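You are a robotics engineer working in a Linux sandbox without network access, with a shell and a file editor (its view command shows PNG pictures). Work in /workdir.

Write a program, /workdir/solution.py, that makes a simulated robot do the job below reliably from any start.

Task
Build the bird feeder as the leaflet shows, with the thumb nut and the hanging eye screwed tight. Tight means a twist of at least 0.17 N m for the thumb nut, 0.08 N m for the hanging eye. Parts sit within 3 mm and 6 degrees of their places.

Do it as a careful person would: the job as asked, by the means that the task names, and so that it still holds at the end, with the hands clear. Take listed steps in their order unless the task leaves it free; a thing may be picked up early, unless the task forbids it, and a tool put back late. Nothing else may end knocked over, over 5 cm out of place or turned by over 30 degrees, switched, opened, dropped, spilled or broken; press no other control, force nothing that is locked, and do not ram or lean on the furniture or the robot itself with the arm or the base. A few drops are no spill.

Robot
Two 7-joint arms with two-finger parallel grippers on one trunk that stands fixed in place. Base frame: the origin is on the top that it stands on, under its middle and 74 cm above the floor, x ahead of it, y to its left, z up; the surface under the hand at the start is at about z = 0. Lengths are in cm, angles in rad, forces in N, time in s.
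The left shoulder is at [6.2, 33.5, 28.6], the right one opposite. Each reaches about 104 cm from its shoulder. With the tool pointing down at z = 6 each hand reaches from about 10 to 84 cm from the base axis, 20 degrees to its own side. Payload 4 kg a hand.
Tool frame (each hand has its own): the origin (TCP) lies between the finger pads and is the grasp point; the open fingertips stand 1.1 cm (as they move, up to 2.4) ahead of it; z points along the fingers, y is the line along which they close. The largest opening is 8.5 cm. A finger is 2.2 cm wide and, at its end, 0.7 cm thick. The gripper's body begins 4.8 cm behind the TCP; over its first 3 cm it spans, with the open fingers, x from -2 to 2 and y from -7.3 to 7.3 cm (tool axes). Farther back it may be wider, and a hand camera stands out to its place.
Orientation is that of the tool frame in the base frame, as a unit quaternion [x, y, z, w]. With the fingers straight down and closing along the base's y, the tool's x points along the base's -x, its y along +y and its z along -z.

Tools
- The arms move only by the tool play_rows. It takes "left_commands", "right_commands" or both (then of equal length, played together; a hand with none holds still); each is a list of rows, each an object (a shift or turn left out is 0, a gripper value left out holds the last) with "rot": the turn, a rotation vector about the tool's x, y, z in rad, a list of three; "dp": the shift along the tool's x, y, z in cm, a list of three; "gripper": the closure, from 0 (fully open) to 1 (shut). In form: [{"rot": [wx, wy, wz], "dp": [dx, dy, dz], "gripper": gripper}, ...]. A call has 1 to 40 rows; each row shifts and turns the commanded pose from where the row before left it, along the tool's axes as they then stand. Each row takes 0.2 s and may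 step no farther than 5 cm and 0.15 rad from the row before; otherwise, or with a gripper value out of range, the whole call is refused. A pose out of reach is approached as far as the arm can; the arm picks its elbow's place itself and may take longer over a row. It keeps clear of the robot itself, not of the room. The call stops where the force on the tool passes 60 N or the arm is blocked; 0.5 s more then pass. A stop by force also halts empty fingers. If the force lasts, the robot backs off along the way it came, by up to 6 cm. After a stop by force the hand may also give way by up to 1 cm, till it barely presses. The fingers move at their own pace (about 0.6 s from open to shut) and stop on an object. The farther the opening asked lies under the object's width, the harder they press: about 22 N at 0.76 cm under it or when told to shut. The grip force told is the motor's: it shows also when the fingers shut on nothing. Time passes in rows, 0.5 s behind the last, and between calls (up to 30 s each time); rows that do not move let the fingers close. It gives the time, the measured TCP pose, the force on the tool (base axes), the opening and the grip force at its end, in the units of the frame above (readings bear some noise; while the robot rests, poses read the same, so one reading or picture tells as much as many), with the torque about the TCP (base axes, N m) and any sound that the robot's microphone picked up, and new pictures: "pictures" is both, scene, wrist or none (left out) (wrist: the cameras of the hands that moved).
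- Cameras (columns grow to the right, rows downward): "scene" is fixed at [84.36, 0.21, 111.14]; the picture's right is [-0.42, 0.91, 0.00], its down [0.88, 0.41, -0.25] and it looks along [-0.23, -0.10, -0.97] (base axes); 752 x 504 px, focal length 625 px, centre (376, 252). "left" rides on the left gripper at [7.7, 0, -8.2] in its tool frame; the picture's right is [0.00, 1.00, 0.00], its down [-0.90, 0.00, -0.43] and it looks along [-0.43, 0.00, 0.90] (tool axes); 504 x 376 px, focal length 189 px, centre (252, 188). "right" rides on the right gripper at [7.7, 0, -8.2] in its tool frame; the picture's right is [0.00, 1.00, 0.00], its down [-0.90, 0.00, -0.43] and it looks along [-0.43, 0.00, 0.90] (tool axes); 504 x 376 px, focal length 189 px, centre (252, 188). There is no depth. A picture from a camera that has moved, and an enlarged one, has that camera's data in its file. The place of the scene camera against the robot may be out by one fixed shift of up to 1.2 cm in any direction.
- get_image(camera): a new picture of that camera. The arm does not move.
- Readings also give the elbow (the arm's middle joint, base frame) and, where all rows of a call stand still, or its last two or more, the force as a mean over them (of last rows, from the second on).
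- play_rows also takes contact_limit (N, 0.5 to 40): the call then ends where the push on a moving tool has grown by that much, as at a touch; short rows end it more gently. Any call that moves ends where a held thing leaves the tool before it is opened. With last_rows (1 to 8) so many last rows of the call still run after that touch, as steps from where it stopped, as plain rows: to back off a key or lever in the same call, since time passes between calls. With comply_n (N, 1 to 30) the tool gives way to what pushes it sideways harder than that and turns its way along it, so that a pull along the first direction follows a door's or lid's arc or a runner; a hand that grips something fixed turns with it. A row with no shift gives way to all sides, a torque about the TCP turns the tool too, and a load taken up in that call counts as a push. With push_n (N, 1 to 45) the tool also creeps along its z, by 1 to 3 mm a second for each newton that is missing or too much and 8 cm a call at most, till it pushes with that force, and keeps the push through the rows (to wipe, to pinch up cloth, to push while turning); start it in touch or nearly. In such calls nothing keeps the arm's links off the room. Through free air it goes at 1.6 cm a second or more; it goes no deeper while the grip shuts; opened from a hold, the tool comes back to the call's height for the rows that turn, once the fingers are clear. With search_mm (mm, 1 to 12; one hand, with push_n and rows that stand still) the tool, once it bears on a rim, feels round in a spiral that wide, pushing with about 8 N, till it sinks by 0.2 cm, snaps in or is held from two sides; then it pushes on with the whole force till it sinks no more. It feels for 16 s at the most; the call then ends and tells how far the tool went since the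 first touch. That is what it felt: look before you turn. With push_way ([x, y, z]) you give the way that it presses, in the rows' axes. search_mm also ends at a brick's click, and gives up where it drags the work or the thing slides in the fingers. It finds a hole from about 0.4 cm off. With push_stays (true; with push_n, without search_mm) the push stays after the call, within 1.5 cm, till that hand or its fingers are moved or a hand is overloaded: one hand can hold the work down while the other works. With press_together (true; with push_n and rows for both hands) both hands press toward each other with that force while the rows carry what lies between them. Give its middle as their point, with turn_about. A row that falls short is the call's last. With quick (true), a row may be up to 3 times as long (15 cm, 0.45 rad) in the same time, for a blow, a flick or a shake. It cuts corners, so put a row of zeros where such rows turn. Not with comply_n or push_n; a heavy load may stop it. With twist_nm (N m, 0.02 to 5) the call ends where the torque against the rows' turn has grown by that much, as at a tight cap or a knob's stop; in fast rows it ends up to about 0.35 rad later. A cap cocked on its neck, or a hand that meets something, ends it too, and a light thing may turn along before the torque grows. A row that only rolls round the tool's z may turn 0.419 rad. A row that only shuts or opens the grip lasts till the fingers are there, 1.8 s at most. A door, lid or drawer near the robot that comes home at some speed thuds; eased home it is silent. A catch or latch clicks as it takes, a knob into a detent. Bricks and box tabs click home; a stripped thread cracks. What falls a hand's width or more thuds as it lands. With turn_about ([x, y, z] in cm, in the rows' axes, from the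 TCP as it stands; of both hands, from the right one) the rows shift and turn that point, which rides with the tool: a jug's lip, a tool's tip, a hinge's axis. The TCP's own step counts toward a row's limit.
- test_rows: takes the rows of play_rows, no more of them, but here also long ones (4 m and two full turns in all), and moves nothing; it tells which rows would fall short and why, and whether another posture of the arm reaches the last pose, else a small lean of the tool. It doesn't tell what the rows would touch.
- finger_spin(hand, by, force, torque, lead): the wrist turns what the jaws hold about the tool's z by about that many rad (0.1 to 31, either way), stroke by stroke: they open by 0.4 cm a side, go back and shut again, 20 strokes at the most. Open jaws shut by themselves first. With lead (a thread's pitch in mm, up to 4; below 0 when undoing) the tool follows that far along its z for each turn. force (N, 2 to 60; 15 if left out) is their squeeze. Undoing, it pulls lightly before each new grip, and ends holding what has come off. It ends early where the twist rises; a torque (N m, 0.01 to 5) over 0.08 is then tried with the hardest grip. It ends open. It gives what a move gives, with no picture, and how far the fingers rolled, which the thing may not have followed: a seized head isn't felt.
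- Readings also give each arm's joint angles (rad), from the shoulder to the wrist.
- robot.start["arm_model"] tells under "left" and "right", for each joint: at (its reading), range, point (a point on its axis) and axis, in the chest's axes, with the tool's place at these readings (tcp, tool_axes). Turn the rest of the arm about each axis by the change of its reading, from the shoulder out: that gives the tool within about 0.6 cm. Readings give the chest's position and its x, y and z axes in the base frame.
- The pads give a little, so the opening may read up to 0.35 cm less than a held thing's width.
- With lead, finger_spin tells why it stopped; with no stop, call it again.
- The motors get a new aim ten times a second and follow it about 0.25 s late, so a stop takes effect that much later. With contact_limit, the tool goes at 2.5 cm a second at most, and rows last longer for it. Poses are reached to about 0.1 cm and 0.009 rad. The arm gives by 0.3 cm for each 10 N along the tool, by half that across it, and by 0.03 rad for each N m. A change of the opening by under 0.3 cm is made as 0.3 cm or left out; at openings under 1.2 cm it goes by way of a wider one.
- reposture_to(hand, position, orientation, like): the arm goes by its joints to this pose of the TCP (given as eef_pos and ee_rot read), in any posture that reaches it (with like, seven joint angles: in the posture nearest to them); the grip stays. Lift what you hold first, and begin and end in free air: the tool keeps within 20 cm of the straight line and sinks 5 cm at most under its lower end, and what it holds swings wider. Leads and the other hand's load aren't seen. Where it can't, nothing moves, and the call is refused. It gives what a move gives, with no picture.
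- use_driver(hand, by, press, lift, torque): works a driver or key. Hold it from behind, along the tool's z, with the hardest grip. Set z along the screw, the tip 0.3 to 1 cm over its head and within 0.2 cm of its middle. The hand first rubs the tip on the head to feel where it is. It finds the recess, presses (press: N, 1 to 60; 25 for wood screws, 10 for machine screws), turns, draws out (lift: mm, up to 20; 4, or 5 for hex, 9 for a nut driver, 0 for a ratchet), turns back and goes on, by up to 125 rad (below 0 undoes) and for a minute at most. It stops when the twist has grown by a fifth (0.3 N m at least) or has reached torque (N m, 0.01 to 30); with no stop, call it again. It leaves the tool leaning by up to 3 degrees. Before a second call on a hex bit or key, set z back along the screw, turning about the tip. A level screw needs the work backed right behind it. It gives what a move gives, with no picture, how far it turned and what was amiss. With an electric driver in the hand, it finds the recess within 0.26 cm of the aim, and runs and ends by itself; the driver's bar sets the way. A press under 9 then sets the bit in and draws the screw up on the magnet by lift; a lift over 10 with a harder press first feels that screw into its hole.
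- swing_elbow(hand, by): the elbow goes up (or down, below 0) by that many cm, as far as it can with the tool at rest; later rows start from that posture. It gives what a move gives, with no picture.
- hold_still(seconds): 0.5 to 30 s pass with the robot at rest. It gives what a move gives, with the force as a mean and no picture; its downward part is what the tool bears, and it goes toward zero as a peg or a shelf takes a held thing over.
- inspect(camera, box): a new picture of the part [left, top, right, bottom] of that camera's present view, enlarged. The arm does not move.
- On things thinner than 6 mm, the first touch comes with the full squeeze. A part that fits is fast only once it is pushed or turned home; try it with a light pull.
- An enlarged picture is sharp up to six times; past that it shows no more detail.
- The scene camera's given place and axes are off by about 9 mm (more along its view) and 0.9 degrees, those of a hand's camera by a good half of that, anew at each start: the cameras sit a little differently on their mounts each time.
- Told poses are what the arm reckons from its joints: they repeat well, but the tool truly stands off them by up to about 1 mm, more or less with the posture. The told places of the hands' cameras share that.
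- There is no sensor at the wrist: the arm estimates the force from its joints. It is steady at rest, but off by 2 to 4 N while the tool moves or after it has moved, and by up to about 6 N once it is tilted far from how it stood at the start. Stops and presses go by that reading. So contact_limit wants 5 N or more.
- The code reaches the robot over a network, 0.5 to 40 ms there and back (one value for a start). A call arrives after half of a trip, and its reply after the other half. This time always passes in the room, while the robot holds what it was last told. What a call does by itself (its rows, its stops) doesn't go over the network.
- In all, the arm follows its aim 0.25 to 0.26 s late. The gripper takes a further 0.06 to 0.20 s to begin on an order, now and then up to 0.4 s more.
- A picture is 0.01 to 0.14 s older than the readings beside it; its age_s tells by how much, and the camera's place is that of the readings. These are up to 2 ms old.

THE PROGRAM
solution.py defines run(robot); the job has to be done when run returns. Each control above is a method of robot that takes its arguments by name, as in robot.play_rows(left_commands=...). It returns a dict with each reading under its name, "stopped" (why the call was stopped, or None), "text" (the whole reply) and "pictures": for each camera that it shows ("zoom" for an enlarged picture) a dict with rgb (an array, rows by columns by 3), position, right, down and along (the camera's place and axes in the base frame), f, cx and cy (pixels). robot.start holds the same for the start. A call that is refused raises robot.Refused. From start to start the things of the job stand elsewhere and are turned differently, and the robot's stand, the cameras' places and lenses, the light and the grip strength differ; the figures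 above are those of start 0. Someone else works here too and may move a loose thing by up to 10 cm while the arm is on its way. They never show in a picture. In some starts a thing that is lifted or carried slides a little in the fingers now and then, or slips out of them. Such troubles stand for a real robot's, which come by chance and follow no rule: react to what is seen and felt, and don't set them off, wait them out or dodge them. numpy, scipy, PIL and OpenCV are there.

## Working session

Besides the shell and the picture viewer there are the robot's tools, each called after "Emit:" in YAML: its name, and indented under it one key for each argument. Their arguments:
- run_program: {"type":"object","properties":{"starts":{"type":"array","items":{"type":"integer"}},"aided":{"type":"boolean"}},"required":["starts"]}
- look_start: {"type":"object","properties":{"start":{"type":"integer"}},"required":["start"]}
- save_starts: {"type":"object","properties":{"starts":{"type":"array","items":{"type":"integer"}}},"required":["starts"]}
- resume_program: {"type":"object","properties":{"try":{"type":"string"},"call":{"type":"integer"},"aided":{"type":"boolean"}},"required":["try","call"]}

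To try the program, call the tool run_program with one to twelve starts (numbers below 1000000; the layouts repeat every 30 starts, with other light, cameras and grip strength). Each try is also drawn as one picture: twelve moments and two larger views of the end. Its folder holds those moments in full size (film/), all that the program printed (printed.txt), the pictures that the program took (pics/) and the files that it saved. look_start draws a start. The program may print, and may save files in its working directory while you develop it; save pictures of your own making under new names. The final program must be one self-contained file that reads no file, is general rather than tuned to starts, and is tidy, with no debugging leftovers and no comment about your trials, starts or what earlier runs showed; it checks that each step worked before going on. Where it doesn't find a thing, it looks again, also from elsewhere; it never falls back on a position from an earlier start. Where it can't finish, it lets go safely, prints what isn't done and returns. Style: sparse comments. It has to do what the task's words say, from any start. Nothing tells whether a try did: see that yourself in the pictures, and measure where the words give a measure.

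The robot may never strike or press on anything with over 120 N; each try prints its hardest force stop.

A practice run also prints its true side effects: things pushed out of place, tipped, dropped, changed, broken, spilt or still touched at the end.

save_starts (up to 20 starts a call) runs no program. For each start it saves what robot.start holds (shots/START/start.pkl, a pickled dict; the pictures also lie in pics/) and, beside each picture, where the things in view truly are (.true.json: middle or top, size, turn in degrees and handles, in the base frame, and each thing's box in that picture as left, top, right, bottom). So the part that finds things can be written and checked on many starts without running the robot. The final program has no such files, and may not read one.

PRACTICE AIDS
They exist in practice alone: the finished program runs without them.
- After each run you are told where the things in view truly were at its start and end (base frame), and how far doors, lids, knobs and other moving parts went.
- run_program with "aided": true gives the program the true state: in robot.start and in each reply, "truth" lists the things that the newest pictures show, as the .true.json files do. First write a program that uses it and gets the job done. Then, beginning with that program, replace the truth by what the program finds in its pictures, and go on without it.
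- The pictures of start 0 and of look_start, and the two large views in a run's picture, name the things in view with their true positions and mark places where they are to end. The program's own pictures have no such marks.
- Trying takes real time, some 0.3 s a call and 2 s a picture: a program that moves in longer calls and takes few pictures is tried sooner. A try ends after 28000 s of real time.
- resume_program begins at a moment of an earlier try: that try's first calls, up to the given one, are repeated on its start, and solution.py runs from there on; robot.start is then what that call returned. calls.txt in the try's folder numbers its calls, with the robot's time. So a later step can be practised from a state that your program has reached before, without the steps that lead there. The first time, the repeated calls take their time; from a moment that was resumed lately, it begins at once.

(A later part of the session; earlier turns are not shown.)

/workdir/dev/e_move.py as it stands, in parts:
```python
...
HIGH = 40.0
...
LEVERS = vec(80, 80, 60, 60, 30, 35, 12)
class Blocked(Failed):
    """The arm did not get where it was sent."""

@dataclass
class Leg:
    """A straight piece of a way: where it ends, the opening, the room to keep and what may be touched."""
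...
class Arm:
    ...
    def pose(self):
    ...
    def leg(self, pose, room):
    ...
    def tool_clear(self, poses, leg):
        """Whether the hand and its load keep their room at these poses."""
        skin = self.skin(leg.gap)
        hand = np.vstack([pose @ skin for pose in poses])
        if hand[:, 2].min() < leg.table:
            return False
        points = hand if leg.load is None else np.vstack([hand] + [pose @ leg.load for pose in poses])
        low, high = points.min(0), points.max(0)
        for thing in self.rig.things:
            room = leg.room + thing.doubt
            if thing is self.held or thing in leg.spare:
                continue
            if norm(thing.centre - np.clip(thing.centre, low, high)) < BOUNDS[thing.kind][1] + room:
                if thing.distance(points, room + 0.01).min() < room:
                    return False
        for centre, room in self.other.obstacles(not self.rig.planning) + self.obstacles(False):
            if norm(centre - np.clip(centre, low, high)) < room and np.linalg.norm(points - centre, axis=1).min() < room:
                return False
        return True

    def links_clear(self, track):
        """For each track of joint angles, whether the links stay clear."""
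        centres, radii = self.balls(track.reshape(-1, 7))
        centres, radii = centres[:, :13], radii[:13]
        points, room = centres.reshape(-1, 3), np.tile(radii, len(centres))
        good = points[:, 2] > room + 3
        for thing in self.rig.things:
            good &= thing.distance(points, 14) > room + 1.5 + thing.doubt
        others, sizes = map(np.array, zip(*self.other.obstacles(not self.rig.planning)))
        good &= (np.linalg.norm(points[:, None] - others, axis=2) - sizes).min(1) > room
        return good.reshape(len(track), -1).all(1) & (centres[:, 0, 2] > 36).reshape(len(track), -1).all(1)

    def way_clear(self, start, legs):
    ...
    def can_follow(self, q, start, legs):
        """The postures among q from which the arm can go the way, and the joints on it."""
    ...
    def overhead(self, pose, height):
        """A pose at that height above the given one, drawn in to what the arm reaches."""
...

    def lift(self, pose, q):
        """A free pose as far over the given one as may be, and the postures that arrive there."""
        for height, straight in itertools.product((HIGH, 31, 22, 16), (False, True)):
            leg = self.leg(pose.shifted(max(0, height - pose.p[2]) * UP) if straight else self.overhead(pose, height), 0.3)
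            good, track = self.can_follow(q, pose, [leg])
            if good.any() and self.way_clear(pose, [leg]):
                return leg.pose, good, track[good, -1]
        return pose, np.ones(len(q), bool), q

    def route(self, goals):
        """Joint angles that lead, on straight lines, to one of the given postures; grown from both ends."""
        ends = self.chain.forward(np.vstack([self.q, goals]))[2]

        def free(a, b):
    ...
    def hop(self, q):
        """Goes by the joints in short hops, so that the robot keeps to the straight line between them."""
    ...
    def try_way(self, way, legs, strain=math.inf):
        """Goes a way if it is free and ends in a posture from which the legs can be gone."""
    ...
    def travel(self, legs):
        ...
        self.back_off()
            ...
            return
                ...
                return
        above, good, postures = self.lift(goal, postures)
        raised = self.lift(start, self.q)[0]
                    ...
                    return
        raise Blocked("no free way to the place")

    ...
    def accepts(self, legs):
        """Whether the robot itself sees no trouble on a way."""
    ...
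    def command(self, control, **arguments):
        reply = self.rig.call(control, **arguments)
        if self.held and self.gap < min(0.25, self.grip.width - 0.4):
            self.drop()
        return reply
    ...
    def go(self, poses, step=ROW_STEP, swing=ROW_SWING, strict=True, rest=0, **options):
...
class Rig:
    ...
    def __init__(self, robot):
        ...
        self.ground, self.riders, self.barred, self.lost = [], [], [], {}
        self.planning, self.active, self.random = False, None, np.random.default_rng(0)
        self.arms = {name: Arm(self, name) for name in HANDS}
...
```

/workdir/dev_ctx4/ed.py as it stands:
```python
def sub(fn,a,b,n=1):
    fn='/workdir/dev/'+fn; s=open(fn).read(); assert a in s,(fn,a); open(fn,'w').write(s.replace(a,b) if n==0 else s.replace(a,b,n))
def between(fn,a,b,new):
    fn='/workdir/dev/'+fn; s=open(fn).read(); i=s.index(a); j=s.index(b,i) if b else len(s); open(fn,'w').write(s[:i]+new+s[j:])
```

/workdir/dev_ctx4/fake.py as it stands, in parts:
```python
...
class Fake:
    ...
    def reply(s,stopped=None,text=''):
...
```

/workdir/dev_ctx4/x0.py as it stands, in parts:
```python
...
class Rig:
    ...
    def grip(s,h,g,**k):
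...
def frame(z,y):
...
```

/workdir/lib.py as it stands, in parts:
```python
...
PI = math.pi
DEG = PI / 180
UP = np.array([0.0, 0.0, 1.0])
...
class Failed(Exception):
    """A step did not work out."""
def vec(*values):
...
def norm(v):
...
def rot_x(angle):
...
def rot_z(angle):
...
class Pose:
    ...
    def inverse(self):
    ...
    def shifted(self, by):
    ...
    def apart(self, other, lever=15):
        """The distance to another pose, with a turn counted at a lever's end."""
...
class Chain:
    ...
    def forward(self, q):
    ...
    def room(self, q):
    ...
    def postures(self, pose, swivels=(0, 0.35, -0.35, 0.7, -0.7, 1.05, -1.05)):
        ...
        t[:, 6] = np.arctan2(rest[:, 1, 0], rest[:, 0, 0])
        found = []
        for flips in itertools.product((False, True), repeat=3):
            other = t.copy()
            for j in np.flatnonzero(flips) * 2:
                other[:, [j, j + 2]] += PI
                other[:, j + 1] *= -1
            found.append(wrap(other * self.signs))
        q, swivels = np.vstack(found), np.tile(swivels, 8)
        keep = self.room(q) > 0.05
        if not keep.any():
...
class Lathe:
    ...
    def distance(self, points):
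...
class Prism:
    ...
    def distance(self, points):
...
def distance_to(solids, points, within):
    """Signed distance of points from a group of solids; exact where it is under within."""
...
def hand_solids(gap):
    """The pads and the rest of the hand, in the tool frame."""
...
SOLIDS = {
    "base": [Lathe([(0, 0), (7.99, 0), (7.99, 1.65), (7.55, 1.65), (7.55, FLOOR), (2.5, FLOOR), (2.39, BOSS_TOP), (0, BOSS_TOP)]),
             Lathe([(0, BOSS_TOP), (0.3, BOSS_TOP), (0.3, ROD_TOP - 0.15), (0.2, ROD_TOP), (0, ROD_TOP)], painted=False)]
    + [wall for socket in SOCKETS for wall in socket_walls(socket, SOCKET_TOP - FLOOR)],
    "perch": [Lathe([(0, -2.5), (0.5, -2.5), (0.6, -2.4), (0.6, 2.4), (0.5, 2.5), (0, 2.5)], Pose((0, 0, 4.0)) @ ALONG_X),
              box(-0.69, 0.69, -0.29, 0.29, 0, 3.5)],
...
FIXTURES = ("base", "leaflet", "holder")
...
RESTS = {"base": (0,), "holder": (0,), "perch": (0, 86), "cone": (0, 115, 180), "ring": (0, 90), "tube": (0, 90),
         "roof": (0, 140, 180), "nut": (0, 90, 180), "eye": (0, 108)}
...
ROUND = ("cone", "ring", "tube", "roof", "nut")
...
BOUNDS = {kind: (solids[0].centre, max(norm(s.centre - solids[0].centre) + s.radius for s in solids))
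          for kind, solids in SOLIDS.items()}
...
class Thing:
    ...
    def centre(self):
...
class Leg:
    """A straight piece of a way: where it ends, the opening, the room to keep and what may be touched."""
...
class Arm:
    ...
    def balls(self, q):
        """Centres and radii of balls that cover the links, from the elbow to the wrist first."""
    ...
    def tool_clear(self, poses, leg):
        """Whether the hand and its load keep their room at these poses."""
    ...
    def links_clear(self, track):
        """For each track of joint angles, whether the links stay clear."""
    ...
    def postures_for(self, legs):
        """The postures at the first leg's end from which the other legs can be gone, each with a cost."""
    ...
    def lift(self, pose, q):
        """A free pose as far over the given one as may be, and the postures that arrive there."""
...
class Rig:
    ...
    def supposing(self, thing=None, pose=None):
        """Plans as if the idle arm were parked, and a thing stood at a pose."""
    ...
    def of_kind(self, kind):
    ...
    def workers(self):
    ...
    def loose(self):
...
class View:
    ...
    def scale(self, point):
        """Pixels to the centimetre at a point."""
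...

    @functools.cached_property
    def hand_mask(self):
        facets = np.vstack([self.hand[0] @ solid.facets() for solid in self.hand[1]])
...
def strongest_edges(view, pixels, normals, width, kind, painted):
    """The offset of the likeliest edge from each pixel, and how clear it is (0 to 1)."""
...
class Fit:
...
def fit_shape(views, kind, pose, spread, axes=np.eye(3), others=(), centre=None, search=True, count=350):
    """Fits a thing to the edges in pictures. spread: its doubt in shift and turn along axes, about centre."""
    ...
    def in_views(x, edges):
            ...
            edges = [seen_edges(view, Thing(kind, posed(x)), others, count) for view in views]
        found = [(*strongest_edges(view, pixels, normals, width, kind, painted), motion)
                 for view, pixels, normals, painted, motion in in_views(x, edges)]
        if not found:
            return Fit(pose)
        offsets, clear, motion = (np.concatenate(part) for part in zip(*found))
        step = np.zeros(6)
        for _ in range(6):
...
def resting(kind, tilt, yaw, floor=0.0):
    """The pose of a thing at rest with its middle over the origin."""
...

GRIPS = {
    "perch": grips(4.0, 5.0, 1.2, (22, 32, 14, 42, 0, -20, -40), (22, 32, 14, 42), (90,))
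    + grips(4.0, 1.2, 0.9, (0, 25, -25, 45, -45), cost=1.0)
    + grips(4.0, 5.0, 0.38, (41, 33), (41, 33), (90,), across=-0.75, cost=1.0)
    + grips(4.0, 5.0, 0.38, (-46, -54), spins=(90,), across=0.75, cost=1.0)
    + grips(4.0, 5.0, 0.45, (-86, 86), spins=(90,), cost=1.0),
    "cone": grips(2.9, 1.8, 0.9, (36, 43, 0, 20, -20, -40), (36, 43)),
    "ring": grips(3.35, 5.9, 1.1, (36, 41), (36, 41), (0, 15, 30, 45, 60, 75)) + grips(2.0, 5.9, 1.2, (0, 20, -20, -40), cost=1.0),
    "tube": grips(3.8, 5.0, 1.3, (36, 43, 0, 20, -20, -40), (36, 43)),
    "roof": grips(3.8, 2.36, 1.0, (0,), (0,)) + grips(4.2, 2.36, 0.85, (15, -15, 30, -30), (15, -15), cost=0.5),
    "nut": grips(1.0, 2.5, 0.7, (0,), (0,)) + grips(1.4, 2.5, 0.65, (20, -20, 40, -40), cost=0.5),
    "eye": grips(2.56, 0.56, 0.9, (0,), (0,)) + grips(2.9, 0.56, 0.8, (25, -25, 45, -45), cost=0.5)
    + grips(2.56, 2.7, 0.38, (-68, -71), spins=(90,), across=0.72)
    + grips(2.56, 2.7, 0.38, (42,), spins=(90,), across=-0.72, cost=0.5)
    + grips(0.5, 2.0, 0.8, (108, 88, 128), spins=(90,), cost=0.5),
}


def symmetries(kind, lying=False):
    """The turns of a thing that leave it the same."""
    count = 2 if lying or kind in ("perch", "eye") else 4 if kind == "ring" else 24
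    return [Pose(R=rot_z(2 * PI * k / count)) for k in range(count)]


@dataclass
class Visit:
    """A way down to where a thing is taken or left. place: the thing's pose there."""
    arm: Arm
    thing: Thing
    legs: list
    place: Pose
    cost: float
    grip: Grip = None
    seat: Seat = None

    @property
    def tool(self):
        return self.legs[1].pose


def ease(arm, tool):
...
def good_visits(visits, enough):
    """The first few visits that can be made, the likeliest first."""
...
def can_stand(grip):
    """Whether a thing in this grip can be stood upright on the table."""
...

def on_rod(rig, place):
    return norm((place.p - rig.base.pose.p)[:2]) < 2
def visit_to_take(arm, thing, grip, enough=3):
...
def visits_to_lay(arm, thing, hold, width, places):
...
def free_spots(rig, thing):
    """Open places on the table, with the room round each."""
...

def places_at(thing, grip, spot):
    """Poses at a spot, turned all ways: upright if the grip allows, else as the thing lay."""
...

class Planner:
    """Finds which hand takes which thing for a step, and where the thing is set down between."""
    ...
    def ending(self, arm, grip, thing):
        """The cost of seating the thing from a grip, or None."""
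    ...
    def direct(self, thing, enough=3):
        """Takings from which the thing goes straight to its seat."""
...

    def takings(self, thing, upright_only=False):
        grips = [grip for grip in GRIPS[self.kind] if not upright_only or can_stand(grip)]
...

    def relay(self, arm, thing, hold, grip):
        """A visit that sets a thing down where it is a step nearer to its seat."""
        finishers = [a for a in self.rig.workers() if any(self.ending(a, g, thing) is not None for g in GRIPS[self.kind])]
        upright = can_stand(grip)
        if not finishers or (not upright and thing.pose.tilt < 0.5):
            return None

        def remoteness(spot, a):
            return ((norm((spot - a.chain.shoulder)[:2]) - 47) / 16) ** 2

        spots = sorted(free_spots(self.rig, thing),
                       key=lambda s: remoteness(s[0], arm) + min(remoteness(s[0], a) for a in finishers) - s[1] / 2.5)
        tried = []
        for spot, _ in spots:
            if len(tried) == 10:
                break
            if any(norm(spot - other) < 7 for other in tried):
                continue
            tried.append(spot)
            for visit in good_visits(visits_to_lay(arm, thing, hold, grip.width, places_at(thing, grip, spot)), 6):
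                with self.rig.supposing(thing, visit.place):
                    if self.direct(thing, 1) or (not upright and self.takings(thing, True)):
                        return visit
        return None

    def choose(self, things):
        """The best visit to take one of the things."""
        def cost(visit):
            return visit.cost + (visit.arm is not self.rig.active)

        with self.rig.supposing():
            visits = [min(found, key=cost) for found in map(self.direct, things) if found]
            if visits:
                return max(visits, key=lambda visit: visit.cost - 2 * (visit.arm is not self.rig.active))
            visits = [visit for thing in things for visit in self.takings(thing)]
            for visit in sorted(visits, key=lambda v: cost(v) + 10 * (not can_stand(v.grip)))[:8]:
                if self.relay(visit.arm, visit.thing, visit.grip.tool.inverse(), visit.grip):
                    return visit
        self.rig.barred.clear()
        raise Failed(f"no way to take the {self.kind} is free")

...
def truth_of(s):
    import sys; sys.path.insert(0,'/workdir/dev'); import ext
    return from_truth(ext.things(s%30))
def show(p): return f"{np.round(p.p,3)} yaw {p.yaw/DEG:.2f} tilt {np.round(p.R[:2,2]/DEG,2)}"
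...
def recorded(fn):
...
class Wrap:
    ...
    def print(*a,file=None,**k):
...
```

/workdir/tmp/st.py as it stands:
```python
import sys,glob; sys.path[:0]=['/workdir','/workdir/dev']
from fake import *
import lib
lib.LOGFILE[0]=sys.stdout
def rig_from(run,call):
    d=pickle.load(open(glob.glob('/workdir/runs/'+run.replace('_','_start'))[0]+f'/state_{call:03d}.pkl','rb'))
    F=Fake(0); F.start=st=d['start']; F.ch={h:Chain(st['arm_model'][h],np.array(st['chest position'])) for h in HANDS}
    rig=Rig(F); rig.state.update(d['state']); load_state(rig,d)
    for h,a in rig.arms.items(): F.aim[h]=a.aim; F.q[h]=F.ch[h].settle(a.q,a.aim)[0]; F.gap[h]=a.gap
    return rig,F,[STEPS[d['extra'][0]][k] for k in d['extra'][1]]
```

```bash
cd /workdir; cat > /tmp/a.py <<'E'
import sys; sys.path.insert(0,'/workdir/tmp')
from st import *
import lib
rig,F,seats=rig_from('031_5',373)
v=Planner(rig,seats).choose([t for t in rig.loose() if t.kind==seats[0].kind]); a=v.arm; legs=v.legs
print(a.q.round(2),show(a.pose)); P,c=a.postures_for(legs); above,good,Q=a.lift(legs[0].pose,P); print(show(above),good,Q.round(2),c[good].round(2))
r=a.lift(a.pose,a.q); print(show(r[0]),r[2].round(2))
for q in Q[:3]:
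    line=np.linspace(r[2][0],q,12); _,_,p,R=a.chain.forward(line); print([(int(a.links_clear(l[None,None])[0]),int(a.tool_clear([Pose(pp,RR)],Leg(None,a.gap,3,None,table=3)))) for l,pp,RR in zip(line,p,R)])
E
python3 /tmp/a.py
```

```text
[[ 0.04  0.76  0.09  1.71 -0.86  1.15 -0.67]] [ 48.45 -13.48  11.88] yaw -71.99 tilt [-11.38  37.24]
[36.92   4.894 31.   ] yaw 0.00 tilt [-33.68   0.  ] [False False False False False False False False False False False False
  True False False False] [[-2.81 -0.92  2.28  0.82  0.11  1.96 -1.05]] [1.31]
[ 48.45 -13.48  40.  ] yaw -71.99 tilt [-11.38  37.24] [[ 0.07  0.43  0.14  1.28 -0.75  1.71 -1.2 ]]
[(1, 1), (1, 1), (1, 1), (1, 1), (1, 1), (1, 1), (1, 1), (0, 1), (0, 0), (1, 1), (1, 1), (1, 1)]
```

```bash
cd /workdir; cat > /tmp/e.py <<'E'
import sys; sys.path.insert(0,'/workdir/dev')
from ed import *
between('e_move.py','    def lift(self','    def route(self','''    def lift(self, pose, q):
        """For each posture, the highest pose over the given one that it reaches with ease, and the joints there."""
        poses, raised = [pose] * len(q), q.copy()
        for height in (h for h in (16, 22, 31, HIGH) if h > pose.p[2]):
            for top in (pose.shifted((height - pose.p[2]) * UP), self.overhead(pose, height)):
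                good, track = self.can_follow(q, pose, [self.leg(top, 0.3)])
                good &= self.chain.room(track[:, -1]) > 0.25
                if good.any() and self.way_clear(pose, [self.leg(top, 0.3)]):
                    poses, raised[good] = [top if g else old for g, old in zip(good, poses)], track[good, -1]
        return poses, raised

''')
between('e_move.py','        above, good, postures = self.lift','        raise Blocked("no free way','''        (raised,), _ = self.lift(start, self.q)
        if self.accepts([Leg(raised)]):
            self.go([raised], strict=False)
        tops, postures = self.lift(goal, postures)
        for _ in range(3):
            order = np.argsort(costs + np.abs(postures - self.q) @ LEVERS / 300)[:3]
            if all(self.hop(q) for q in self.route(postures[order])) and min(map(self.pose.apart, tops)) < 3:
                if self.try_way([self.leg(goal, 0.3)], legs):
                    return
                costs[np.abs(postures - self.q).sum(1).argmin()] += 10
''')
sub('e_move.py','good &= thing.distance(points, 14) > room + 1.5 + thing.doubt','good &= thing.distance(points, 14) > room + (1.5 if self.rig.planning else 0.7) + thing.doubt')
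sub('e_move.py','good = points[:, 2] > room + 3','good = points[:, 2] > room + (2.5 if self.rig.planning else 1.5)')
sub('e_move.py','(centres[:, 0, 2] > 36)','(centres[:, 0, 2] > (36 if self.rig.planning else 33))')
sub('e_move.py','''            if self.held and self.gap < min(0.25, self.grip.width - 0.4):
''' if False else '''        if self.held and self.gap < min(0.25, self.grip.width - 0.4):
''','''        if self.held and (self.gap < min(0.25, self.grip.width - 0.4) or "left the tool" in (reply["stopped"] or "")):
''')
# fits: tolerances grow with the enlargement
sub('f_see.py','''        found = [(*strongest_edges(view, pixels, normals, width, kind, painted), motion)
                 for view, pixels, normals, painted, motion in in_views(x, edges)]
        if not found:
            return Fit(pose)
        offsets, clear, motion = (np.concatenate(part) for part in zip(*found))
''','''        found = []
        for view, pixels, normals, painted, motion in in_views(x, edges):
            coarse = max(1.0, view.scale(centre) * (0.055 if kind == "nut" else 0.028))
            offsets, clear = strongest_edges(view, pixels, normals, width * coarse, kind, painted)
            found.append((offsets / coarse, clear, motion / coarse))
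        if not found:
            return Fit(pose)
        offsets, clear, motion = (np.concatenate(part) for part in zip(*found))
''')
E
python3 /tmp/e.py; bash dev/mk.sh dev/x1.py dev/x2.py dev/t_all.py; cat > /tmp/a.py <<'E'
import sys; sys.path.insert(0,'/workdir/tmp')
from st import *
import lib
for run,k,kind in (('031_2',142,'ring'),('031_8',187,'ring'),('031_4',194,'roof'),('031_4',193,'roof'),('031_5',221,'roof'),('031_10',272,'roof'),('031_10',268,'roof')):
    v=recorded(f'/workdir/runs/{run.replace("_","_start")}/v_{k:03d}.pkl'); t=min([t for t in v.things if t.kind==kind],key=lambda t:norm(t.centre-v.frame.p)); d=.4 if kind=='roof' else .12
    f=fit_shape([v],kind,t.pose,[d,d,.08,.003,.003,1e-4],others=[o for o in v.things if o is not t]); print(run,k,round(f.support,2),f.count,(f.pose.p-t.pose.p).round(2))
    if kind=='roof' and k in(221,272,268):
        n=[t for t in v.things if t.kind=='nut'][0]; p=Pose(vec(*f.pose.p[:2],19.92))
        f=fit_shape([v],'nut',p,[.15,.15,.3,.03,.03,1e-4],others=[o for o in v.things if o.kind=='eye']); print('   nut',round(f.support,2),f.count,(f.pose.p-p.p).round(2),f.pose.tilt/DEG)
print(sorted(int(f[-7:-4]) for f in glob.glob('/workdir/runs/031_start2/state*'))[-11:],sorted(int(f[-7:-4]) for f in glob.glob('/workdir/runs/031_start0/state*'))[-15:])
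E
python3 /tmp/a.py
```

```text
031_2 142 0.63 490 [-0.01  0.02  0.03]
031_8 187 0.16 492 [0.05 0.01 0.02]
031_4 194 0.93 400 [-0.07 -0.06 -0.11]
031_4 193 0.94 386 [-0.14 -0.1  -0.18]
031_5 221 0.91 315 [ 0.05 -0.82 -0.13]
   nut 0.76 167 [-0.03  0.06 -0.15] 0.13651964769597186
031_10 272 0.89 295 [ 0.42 -0.36 -0.08]
   nut 0.63 157 [-0.03  0.07 -0.  ] 0.10866135496678674
031_10 268 0.91 264 [ 0.15  0.28 -0.05]
   nut 0.69 221 [-0.04  0.03 -0.03] 0.10014784034970574
[486, 503, 505, 507, 509, 511, 513, 515, 517, 519, 521] [188, 202, 203, 215, 217, 218, 219, 221, 223, 225, 227, 229, 231, 232, 234]
```

```bash
cd /workdir; cat > /tmp/a.py <<'E'
import sys; sys.path.insert(0,'/workdir/tmp')
from st import *
import lib
for run,c in(('031_2',505),('031_0',217),('031_0',203)):
    rig,F,seats=rig_from(run,c); P=Planner(rig,seats)
    for t in rig.loose():
      if t.kind==P.kind:
        print(run,show(t.pose),round(t.pose.tilt/DEG),t.centre.round(1),t.doubt,[(o.kind,round(o.distance(t.centre[None],20)[0],1),round(o.doubt,2)) for o in rig.things if o is not t and o.distance(t.centre[None],20)[0]<12])
        with rig.supposing():
          T=P.takings(t); print([(v.arm.name,GRIPS[P.kind].index(v.grip),can_stand(v.grip)) for v in T])
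          for v in T[:3]: print(P.relay(v.arm,t,v.grip.tool.inverse(),v.grip) is not None)
          print([(a.name,[P.ending(a,g,t) is not None for g in GRIPS[P.kind]]) for a in rig.workers()] if t.kind=='roof' else '')
E
python3 /tmp/a.py; python3 tmp/o.py 3 500 031_0 80+ 81+ 95+ 101+ 102+ 103+
```

```text
031_2 [ 90.057 -24.948   0.   ] yaw 0.00 tilt [0. 0.] 0 [ 90.1 -24.9   2.7] 0.0783197705640054 []
[]
[('left', [True, True, True, False, False]), ('right', [True, True, True, False, False])]
031_0 [57.728 -6.861  0.252] yaw 55.86 tilt [ 47.27 -32.05] 85 [61.  -9.1  0.6] 0.3444312338091757 [('base', 7.8, 0.0), ('holder', 7.3, 0.05), ('ring', 4.0, 0.05)]
[]

031_0 [ 57.221 -13.039   0.274] yaw 52.91 tilt [ 45.6  -34.45] 86 [ 60.4 -15.4   0.6] 0.34706465717077084 [('base', 5.1, 0.0), ('holder', 3.3, 0.06), ('ring', 9.3, 0.05)]
[('right', 16, False), ('right', 17, False)]
True
True
```

View /workdir/tmp/a.jpg

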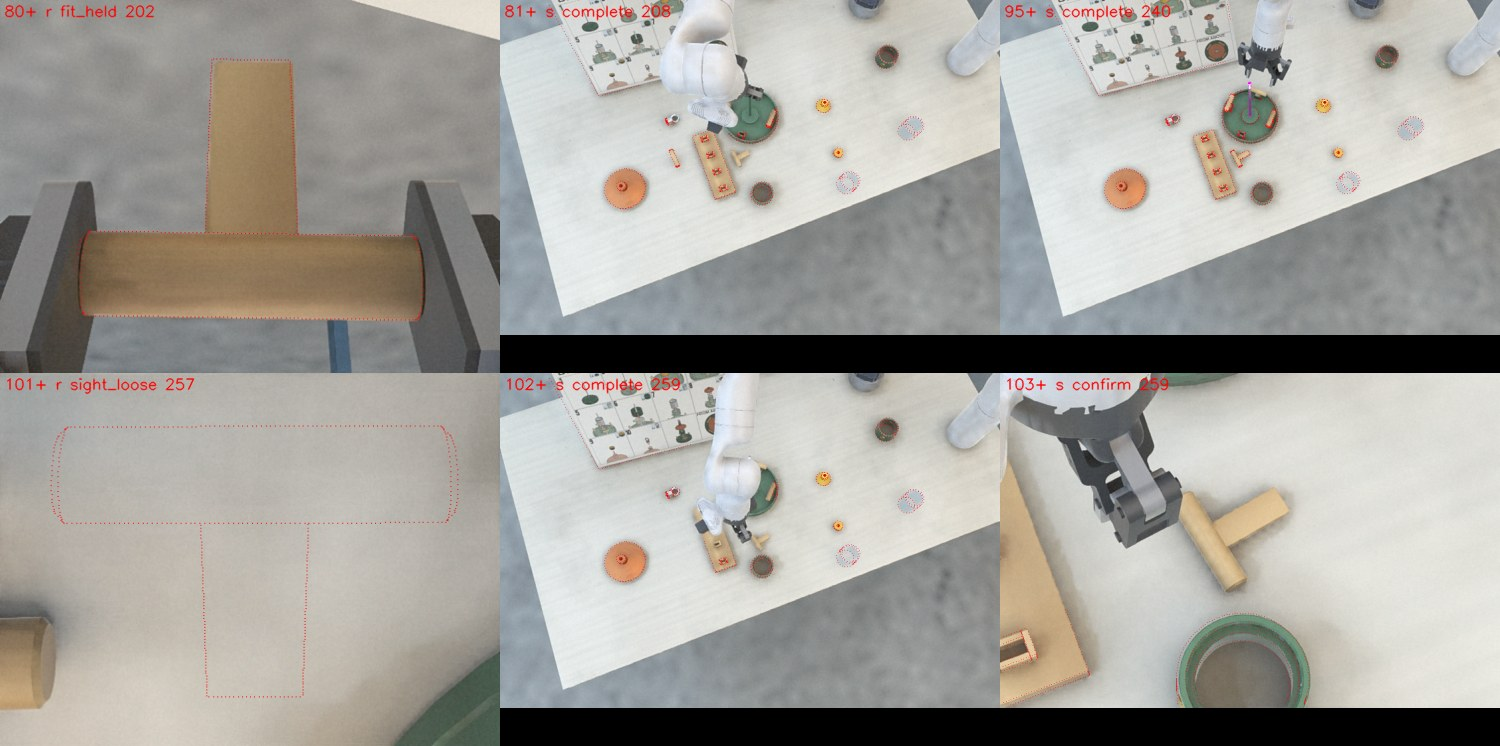

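```bash
cd /workdir; cat > /tmp/a.py <<'E'
import sys; sys.path.insert(0,'/workdir/tmp')
from st import *
import lib
rig,F,seats=rig_from('031_2',505); t=rig.of_kind('roof')[0]; a=rig.arms['right']; rig.planning=True
print(a.chain.upper,a.chain.fore,a.chain.wrist)
for g in GRIPS['roof']:
  out=[]
  for sy in symmetries('roof')[::2]:
    tool=t.pose@sy@g.tool; q,_=a.chain.postures(tool); q2,_=a.chain.postures(tool.shifted(7*UP))
    if len(q): c,r=a.balls(q); out.append((len(q),len(q2),round(c[:,0,2].max()),int(a.links_clear(q[:,None]).sum()),a.tool_clear([tool],Leg(tool,4,.3,spare=(t,)))))
  print(round(g.tool.R[0,2],2),out)
E
python3 /tmp/a.py
```

```text
42.07745654614799 31.43969867979702 30.95003387729774
0.0 []
-0.26 []
0.26 []
-0.5 [(18, 18, 38, 0, True), (15, 13, 43, 0, True), (17, 15, 42, 0, True)]
0.5 [(16, 14, 44, 0, True), (17, 15, 42, 0, True), (18, 18, 38, 0, True)]
```

```bash
cd /workdir; cat >> /tmp/a.py <<'E'
for sy in symmetries('roof')[::2]:
    tool=t.pose@sy@g.tool; q,s=a.chain.postures(tool)
    if len(q):
        c,r=a.balls(q); L=rig.of_kind('leaflet')[0]; d=L.distance(c[:,:13].reshape(-1,3),30).reshape(len(q),13)-r[:13]
        k=d.min(1).argmax(); print(s[k],d[k].round(1),c[k,0].round(),L.doubt,(c[k,:13,2]-r[:13]).min())
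print(show(L.pose))
E
python3 /tmp/a.py | tail -4; python3 tmp/o.py 2 750 031_2 221+ 18+
```

```text
-0.7 [17.3 21.9 25.  25.  25.  23.  22.  24.   2.3  3.   4.8  8.7 12.5] [ 44. -20.  41.] 0.8689534181443977 19.095546722842663
0.0 [14.2 18.7 22.9 25.  25.  23.  22.  24.   0.7  1.8  3.7  6.9 10.1] [ 46. -34.  42.] 0.8689534181443977 19.09739457636725
-1.05 [15.8 21.6 25.  25.  25.  23.  22.  24.   1.6  1.5  3.   7.1 11.1] [ 45. -17.  34.] 0.8689534181443977 19.092027783839875
[ 39.05 -47.8    0.  ] yaw 117.03 tilt [0. 0.]
```

View /workdir/tmp/a.jpg

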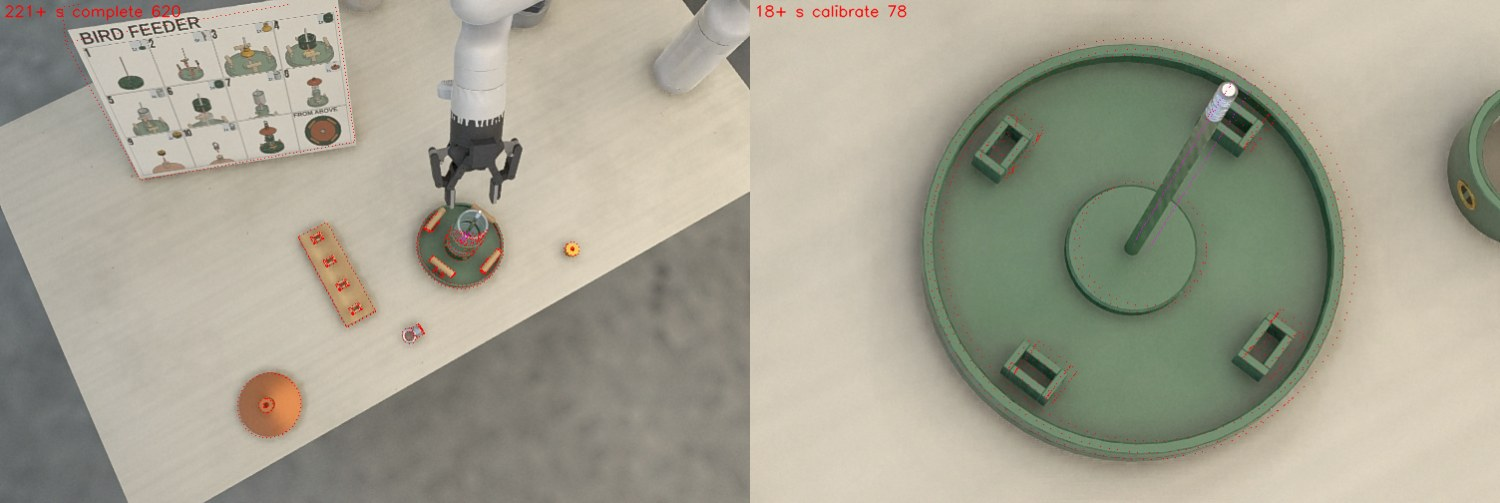

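```bash
cd /workdir; cat > /tmp/e.py <<'E'
import sys; sys.path.insert(0,'/workdir/dev')
from ed import *
between('h_plan.py','GRIPS = {','@dataclass\nclass Visit','''GRIPS = {
    "perch": grips(4.0, 5.0, 1.2, (22, 32, 14, 42, 0, -20, -40), (22, 32, 14, 42), (90,))
    + grips(4.0, 1.2, 0.9, (0, 25, -25, 45, -45), cost=1.0)
    + grips(4.0, 5.0, 0.38, (41, 33), (41, 33), (90,), across=-0.75, cost=1.0)
    + grips(4.0, 5.0, 0.38, (-46, -54), spins=(90,), across=0.75, cost=1.0)
    + grips(4.0, 5.0, 0.45, (-86, 86), spins=(90,), cost=1.0)
    + grips(2.1, 1.38, 0.33, (-86, 86), spins=(90,), cost=2.0),
    "cone": grips(2.9, 1.8, 0.9, (36, 43, 0, 20, -20, -40), (36, 43))
    + grips(0.6, 4.1, 0.6, (-85, 85, -115, 115, -150, 150, 180), cost=1.0),
    "ring": grips(3.35, 5.9, 1.1, (36, 41), (36, 41), (0, 15, 30, 45, 60, 75))
    + grips(2.0, 5.9, 1.1, (0, 20, -20, -40, 55, -55, 90, -90), cost=1.0),
    "tube": grips(3.8, 5.0, 1.3, (36, 43, 0, 20, -20, -40), (36, 43)) + grips(3.0, 5.0, 1.1, (55, -55, 90, -90), cost=1.0),
    "roof": grips(3.8, 2.36, 1.0, (0,), (0,)) + grips(4.2, 2.36, 0.85, (15, -15, 30, -30), (15, -15), cost=0.5)
    + grips(4.35, 2.36, 0.7, (42, -42), cost=1.5),
    "nut": grips(1.0, 2.5, 0.7, (0,), (0,)) + grips(1.4, 2.5, 0.65, (20, -20, 40, -40), cost=0.5)
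    + grips(1.1, 2.5, 0.55, (-58, 58, -90, 90), cost=1.0) + grips(0.55, 2.5, 0.3, (-142, 142), cost=1.0)
    + grips(0.9, 2.5, 0.5, (180,), cost=1.0),
    "eye": grips(2.56, 0.56, 0.9, (0,), (0,)) + grips(2.9, 0.56, 0.8, (25, -25, 45, -45), cost=0.5)
    + grips(2.56, 2.7, 0.38, (-68, -71), spins=(90,), across=0.72)
    + grips(2.56, 2.7, 0.38, (42,), spins=(90,), across=-0.72, cost=0.5)
    + grips(0.5, 2.0, 0.8, (108, 88, 128, -108), spins=(90,), cost=0.5),
}
# A part that is let go with so much tilt, in degrees, drops flat on its foot.
TIPS = {"cone": (20, 33), "ring": (20,), "tube": (12,), "nut": (20,)}


def symmetries(kind, lying=False):
    """The turns of a thing that leave it the same."""
    count = 2 if kind in ("perch", "eye") else 4 if lying or kind == "ring" else 24
    ends = [Pose()] + [Pose(2 * BOUNDS[kind][0], rot_x(PI))] * (kind in ("ring", "tube") and lying)
    return [end @ Pose(R=rot_z(2 * PI * k / count)) for end in ends for k in range(count)]


def rest_of(thing):
    """Which of its rests a thing is in; the upright one is 0."""
    return int(np.abs(np.array(RESTS[thing.kind]) * DEG - thing.pose.tilt).argmin())


@functools.cache
def layings(kind, grip):
    """The best rest in which a thing can be left from a grip, and its poses as it is let go."""
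    pads, rest = hand_solids(grip.width)
    skin = np.vstack([solid.skin(3.0) for solid in pads + rest])
    for rank, tilt in enumerate(RESTS[kind]):
        for tip in (0,) + TIPS.get(kind, ()) * (rank == 0):
            poses = [resting(kind, tilt + tip, 0) @ Pose(R=rot_z(k * PI / 2)) for k in range(4 if tilt + tip else 1)]
            tools = [(pose, pose @ grip.tool) for pose in poses[::1 if kind in ROUND else 2]]
            poses = [pose for pose, tool in tools if tool.R[2, 2] < (-0.5 if kind in TIPS else -0.3)
                     and abs(tool.R[2, 1]) < 0.1 and (tool @ skin)[:, 2].min() > 0.07]
            if poses:
                return rank, poses
    return len(RESTS[kind]), []


def settled(kind, pose):
    """How a thing lies once it has been let go."""
    return Pose(pose.p * vec(1, 1, 0)) if kind in TIPS and 0.05 < pose.tilt < 0.7 else pose


''')
between('h_plan.py','@functools.cache\ndef can_stand','def on_rod','')
between('h_plan.py','def places_at','class Planner','''def places_at(kind, grip, spot):
    return [Pose(spot, rot_z(yaw)) @ pose for yaw in np.arange(18) * PI / 9 for pose in layings(kind, grip)[1]]


def takings(rig, thing, below):
    """Visits to take a thing in such grips as can leave it in a rest below the given one."""
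    grips = [grip for grip in GRIPS[thing.kind] if layings(thing.kind, grip)[0] < below]
    return filter(None, (visit_to_take(arm, thing, grip, 1) for arm in rig.workers() for grip in grips))


''')
between('h_plan.py','    def takings(self','',"""    def relay(self, arm, thing, hold, grip):
        \"\"\"A visit that sets a thing down where it is a step nearer to its seat.\"\"\"
        finishers = [a for a in self.rig.workers() if any(self.ending(a, g, thing) is not None for g in GRIPS[self.kind])]

        def remoteness(spot, a):
            return ((norm((spot - a.chain.shoulder)[:2]) - 47) / 16) ** 2

        spots = sorted(free_spots(self.rig, thing) if finishers else [],
                       key=lambda s: remoteness(s[0], arm) + min(remoteness(s[0], a) for a in finishers) - s[1] / 2.5)
        for spot in scattered(spots, 10):
            for visit in good_visits(visits_to_lay(arm, thing, hold, grip.width, places_at(self.kind, grip, spot)), 6):
                with self.rig.supposing(thing, settled(self.kind, visit.place)):
                    if self.direct(thing, 1) or self.onward(thing, rest_of(thing)):
                        return visit
        return None

    def onward(self, thing, below):
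        \"\"\"A taking from which the thing can be set down a step nearer to its seat.\"\"\"
        visits = sorted(takings(self.rig, thing, below), key=lambda v: self.cost(v) + 10 * layings(self.kind, v.grip)[0])
        return next((v for v in visits[:8 if below > rest_of(thing) else 2]
                     if self.relay(v.arm, thing, v.grip.tool.inverse(), v.grip)), None)

    def cost(self, visit):
        return visit.cost + (visit.arm is not self.rig.active)

    def clearing(self, thing):
        \"\"\"A visit to take away a part that stands in the way of another.\"\"\"
        others = [other for other in self.rig.loose() if other.kind not in FIXTURES and 0 < norm(other.centre - thing.centre) < 16]
        for other in sorted(others, key=lambda other: norm(other.centre - thing.centre)):
            visit = min(takings(self.rig, other, rest_of(other) + 1), key=self.cost, default=None)
            if visit:
                return replace(visit, aside=True)
        return None

    def choose(self, things):
        \"\"\"The best visit to take one of the things, the most awkward first, or else what is in their way.\"\"\"
        for caution in (1.0, 0.4):
            with self.rig.supposing():
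                self.rig.caution, self.endings = caution, {}
                visits = [min(found, key=self.cost) for found in map(self.direct, things) if found]
                if visits:
                    return max(visits, key=lambda visit: visit.cost - 2 * (visit.arm is not self.rig.active))
                ways = (lambda thing: self.onward(thing, rest_of(thing) + 1),) + (self.clearing,) * (caution < 1)
                visit = next(filter(None, (way(thing) for way in ways for thing in things)), None)
                if visit:
                    return visit
        self.rig.barred.clear()
        raise Failed(f"no way to take the {self.kind} is free")
""")
sub('h_plan.py','''def places_at(''','''def scattered(spots, count):
    """The first few spots that lie well apart."""
    chosen = []
    for spot, _ in spots:
        if len(chosen) < count and all(norm(spot - other) > 7 for other in chosen):
            chosen.append(spot)
    return chosen


def places_at(''')
sub('h_plan.py','''    seat: Seat = None

''','''    seat: Seat = None
    aside: bool = False

''')
sub('e_move.py','room + (1.5 if self.rig.planning else 0.7) + thing.doubt','room + self.rig.caution * (0.3 + self.rig.planning + thing.doubt)')
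sub('e_move.py','room = leg.room + thing.doubt\n','room = leg.room + self.rig.caution * thing.doubt\n')
sub('e_move.py','(centres[:, 0, 2] > (36 if self.rig.planning else 33))','(centres[:, 0, 2] > 28 + 3 * self.rig.planning)')
sub('e_move.py','self.planning, self.active, self.random = False, None, np.random.default_rng(0)','self.planning, self.caution, self.active, self.random = False, 1.0, None, np.random.default_rng(0)')
E
python3 /tmp/e.py; bash dev/mk.sh dev/x1.py dev/x2.py dev/t_all.py; cat > tmp/gc.py <<'E'
import sys; sys.path.insert(0,'/workdir')
from lib import *
for kind,G in GRIPS.items():
    print(kind)
    for k,g in enumerate(G):
        if kind=='ring' and g.final and k%6: continue
        pads,rest=hand_solids(g.width+.1); sk=np.vstack([s.skin(.3 if s.radius<5 else 1) for s in pads+rest]); d=distance_to(SOLIDS[kind],g.tool@sk,1).min()
        tk=[]
        for tilt in RESTS[kind]:
            T=[resting(kind,tilt,0)@s@g.tool for s in symmetries(kind,tilt>20)]; T=[t for t in T if t.R[2,2]<-.3 and abs(t.R[2,1])<.3]
            c=max([((t@sk)[:,2].min(),math.acos(-t.R[2,2])/DEG) for t in T],default=None)
            if c and c[0]>-.2: tk.append(f'{tilt}:{c[0]:.2f}@{c[1]:.0f}')
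        r,P=layings(kind,g)
        if d<.04 or k>=0: print(' ',k,f'self {d:.2f}' if d<.04 else '',tk,'lay',r,[(round(p.tilt/DEG),round(math.acos(-(p@g.tool).R[2,2])/DEG)) for p in P][:1])
E
python3 tmp/gc.py | paste -sd' ' | sed 's/ \([a-z][a-z]*\)   0 /\n\1 0 /g; s/  */ /g'
```

```text
perch 0 ['0:2.49@22'] lay 0 [(0, 22)] 1 ['0:2.42@32'] lay 0 [(0, 32)] 2 ['0:2.59@14'] lay 0 [(0, 14)] 3 ['0:2.39@42'] lay 0 [(0, 42)] 4 ['0:2.82@0'] lay 0 [(0, 0)] 5 ['0:2.51@20'] lay 0 [(0, 20)] 6 ['0:2.39@40'] lay 0 [(0, 40)] 7 ['0:3.10@0'] lay 0 [(0, 0)] 8 ['0:2.72@25'] lay 0 [(0, 25)] 9 ['0:2.72@25'] lay 0 [(0, 25)] 10 ['0:2.59@45'] lay 0 [(0, 45)] 11 ['0:2.59@45'] lay 0 [(0, 45)] 12 ['0:2.51@41', '86:0.07@45'] lay 0 [(0, 41)] 13 ['0:2.69@33', '86:0.07@53'] lay 0 [(0, 33)] 14 ['0:2.42@46', '86:0.07@40'] lay 0 [(0, 46)] 15 ['0:2.29@54', '86:0.08@32'] lay 0 [(0, 54)] 16 ['86:0.14@0'] lay 1 [(86, 0)] 17 ['86:0.14@0'] lay 1 [(86, 0)] 18 ['86:0.11@0'] lay 1 [(86, 0)] 19 ['86:0.11@0'] lay 1 [(86, 0)]
cone 0 ['0:1.53@36'] lay 0 [(0, 36)] 1 ['0:1.49@43'] lay 0 [(0, 43)] 2 ['0:2.00@0'] lay 0 [(0, 0)] 3 ['0:1.68@20'] lay 0 [(0, 20)] 4 ['0:1.68@20'] lay 0 [(0, 20)] 5 ['0:1.51@40'] lay 0 [(0, 40)] 6 ['115:0.68@30'] lay 0 [(33, 52)] 7 ['115:0.68@30'] lay 0 [(33, 52)] 8 ['115:1.15@0'] lay 1 [(115, 0)] 9 ['115:1.15@0', '180:0.94@65'] lay 1 [(115, 0)] 10 ['115:0.63@35', '180:1.12@30'] lay 1 [(115, 35)] 11 ['115:0.63@35', '180:1.12@30'] lay 1 [(115, 35)] 12 ['115:0.49@65', '180:1.59@0'] lay 2 [(180, 0)]
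ring 0 ['0:1.83@36', '90:1.43@54'] lay 0 [(0, 36)] 6 ['0:1.82@41', '90:1.41@49'] lay 0 [(0, 41)] 12 ['0:0.92@0'] lay 0 [(0, 0)] 13 ['0:0.61@20', '90:0.85@70'] lay 0 [(0, 20)] 14 ['0:0.61@20'] lay 0 [(0, 20)] 15 ['0:0.47@40', '90:1.42@50'] lay 0 [(0, 40)] 16 ['90:1.44@35'] lay 0 [(20, 35)] 17 ['0:0.48@55', '90:1.44@35'] lay 0 [(0, 55)] 18 ['90:1.87@0'] lay 1 [(90, 0)] 19 ['90:1.87@0'] lay 1 [(90, 0)]
tube 0 ['0:2.12@36', '90:0.86@54'] lay 0 [(0, 36)] 1 ['0:2.11@43', '90:0.82@47'] lay 0 [(0, 43)] 2 ['0:2.52@0'] lay 0 [(0, 0)] 3 ['0:2.22@20', '90:0.40@70'] lay 0 [(0, 20)] 4 ['0:2.22@20'] lay 0 [(0, 20)] 5 ['0:2.11@40', '90:0.83@50'] lay 0 [(0, 40)] 6 ['0:0.70@55', '90:0.98@35'] lay 0 [(0, 55)] 7 ['0:1.48@55', '90:0.98@35'] lay 0 [(0, 55)] 8 ['90:1.42@0'] lay 1 [(90, 0)] 9 ['90:1.42@0'] lay 1 [(90, 0)]
roof 0 ['0:2.81@0'] lay 0 [(0, 0)] 1 ['0:3.10@15'] lay 0 [(0, 15)] 2 ['0:3.10@15'] lay 0 [(0, 15)] 3 ['0:2.92@30'] lay 0 [(0, 30)] 4 ['0:2.92@30'] lay 0 [(0, 30)] 5 ['0:3.10@42'] lay 0 [(0, 42)] 6 ['0:3.10@42'] lay 0 [(0, 42)]
nut 0 ['0:0.31@0'] lay 0 [(0, 0)] 1 ['0:0.42@20'] lay 0 [(0, 20)] 2 ['0:0.42@20'] lay 0 [(0, 20)] 3 ['0:0.20@40', '90:-0.06@50'] lay 0 [(0, 40)] 4 ['0:0.20@40', '90:-0.06@50'] lay 0 [(0, 40)] 5 ['0:-0.12@58', '90:0.15@32'] lay 0 [(20, 38)] 6 ['90:0.15@32'] lay 0 [(20, 38)] 7 ['90:0.66@0'] lay 1 [(90, 0)] 8 ['90:0.66@0'] lay 1 [(90, 0)] 9 ['90:0.15@52', '180:0.04@38'] lay 1 [(90, 52)] 10 ['90:0.15@52', '180:0.04@38'] lay 1 [(90, 52)] 11 ['180:0.11@0'] lay 2 [(180, 0)]
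eye 0 ['0:1.66@0'] lay 0 [(0, 0)] 1 ['0:1.71@25'] lay 0 [(0, 25)] 2 ['0:1.71@25'] lay 0 [(0, 25)] 3 ['0:1.56@45'] lay 0 [(0, 45)] 4 ['0:1.56@45'] lay 0 [(0, 45)] 5 ['0:0.64@68', '108:0.07@40'] lay 0 [(0, 68)] 6 ['0:-0.02@71', '108:0.07@37'] lay 2 [] 7 ['0:1.07@42', '108:0.10@66'] lay 0 [(0, 42)]Traceback (most recent call last):
  File "/workdir/tmp/gc.py", line 11, in <module>
    c=max([((t@sk)[:,2].min(),math.acos(-t.R[2,2])/DEG) for t in T],default=None)
                              ~~~~~~~~~^^^^^^^^^^^
ValueError: math domain error
```

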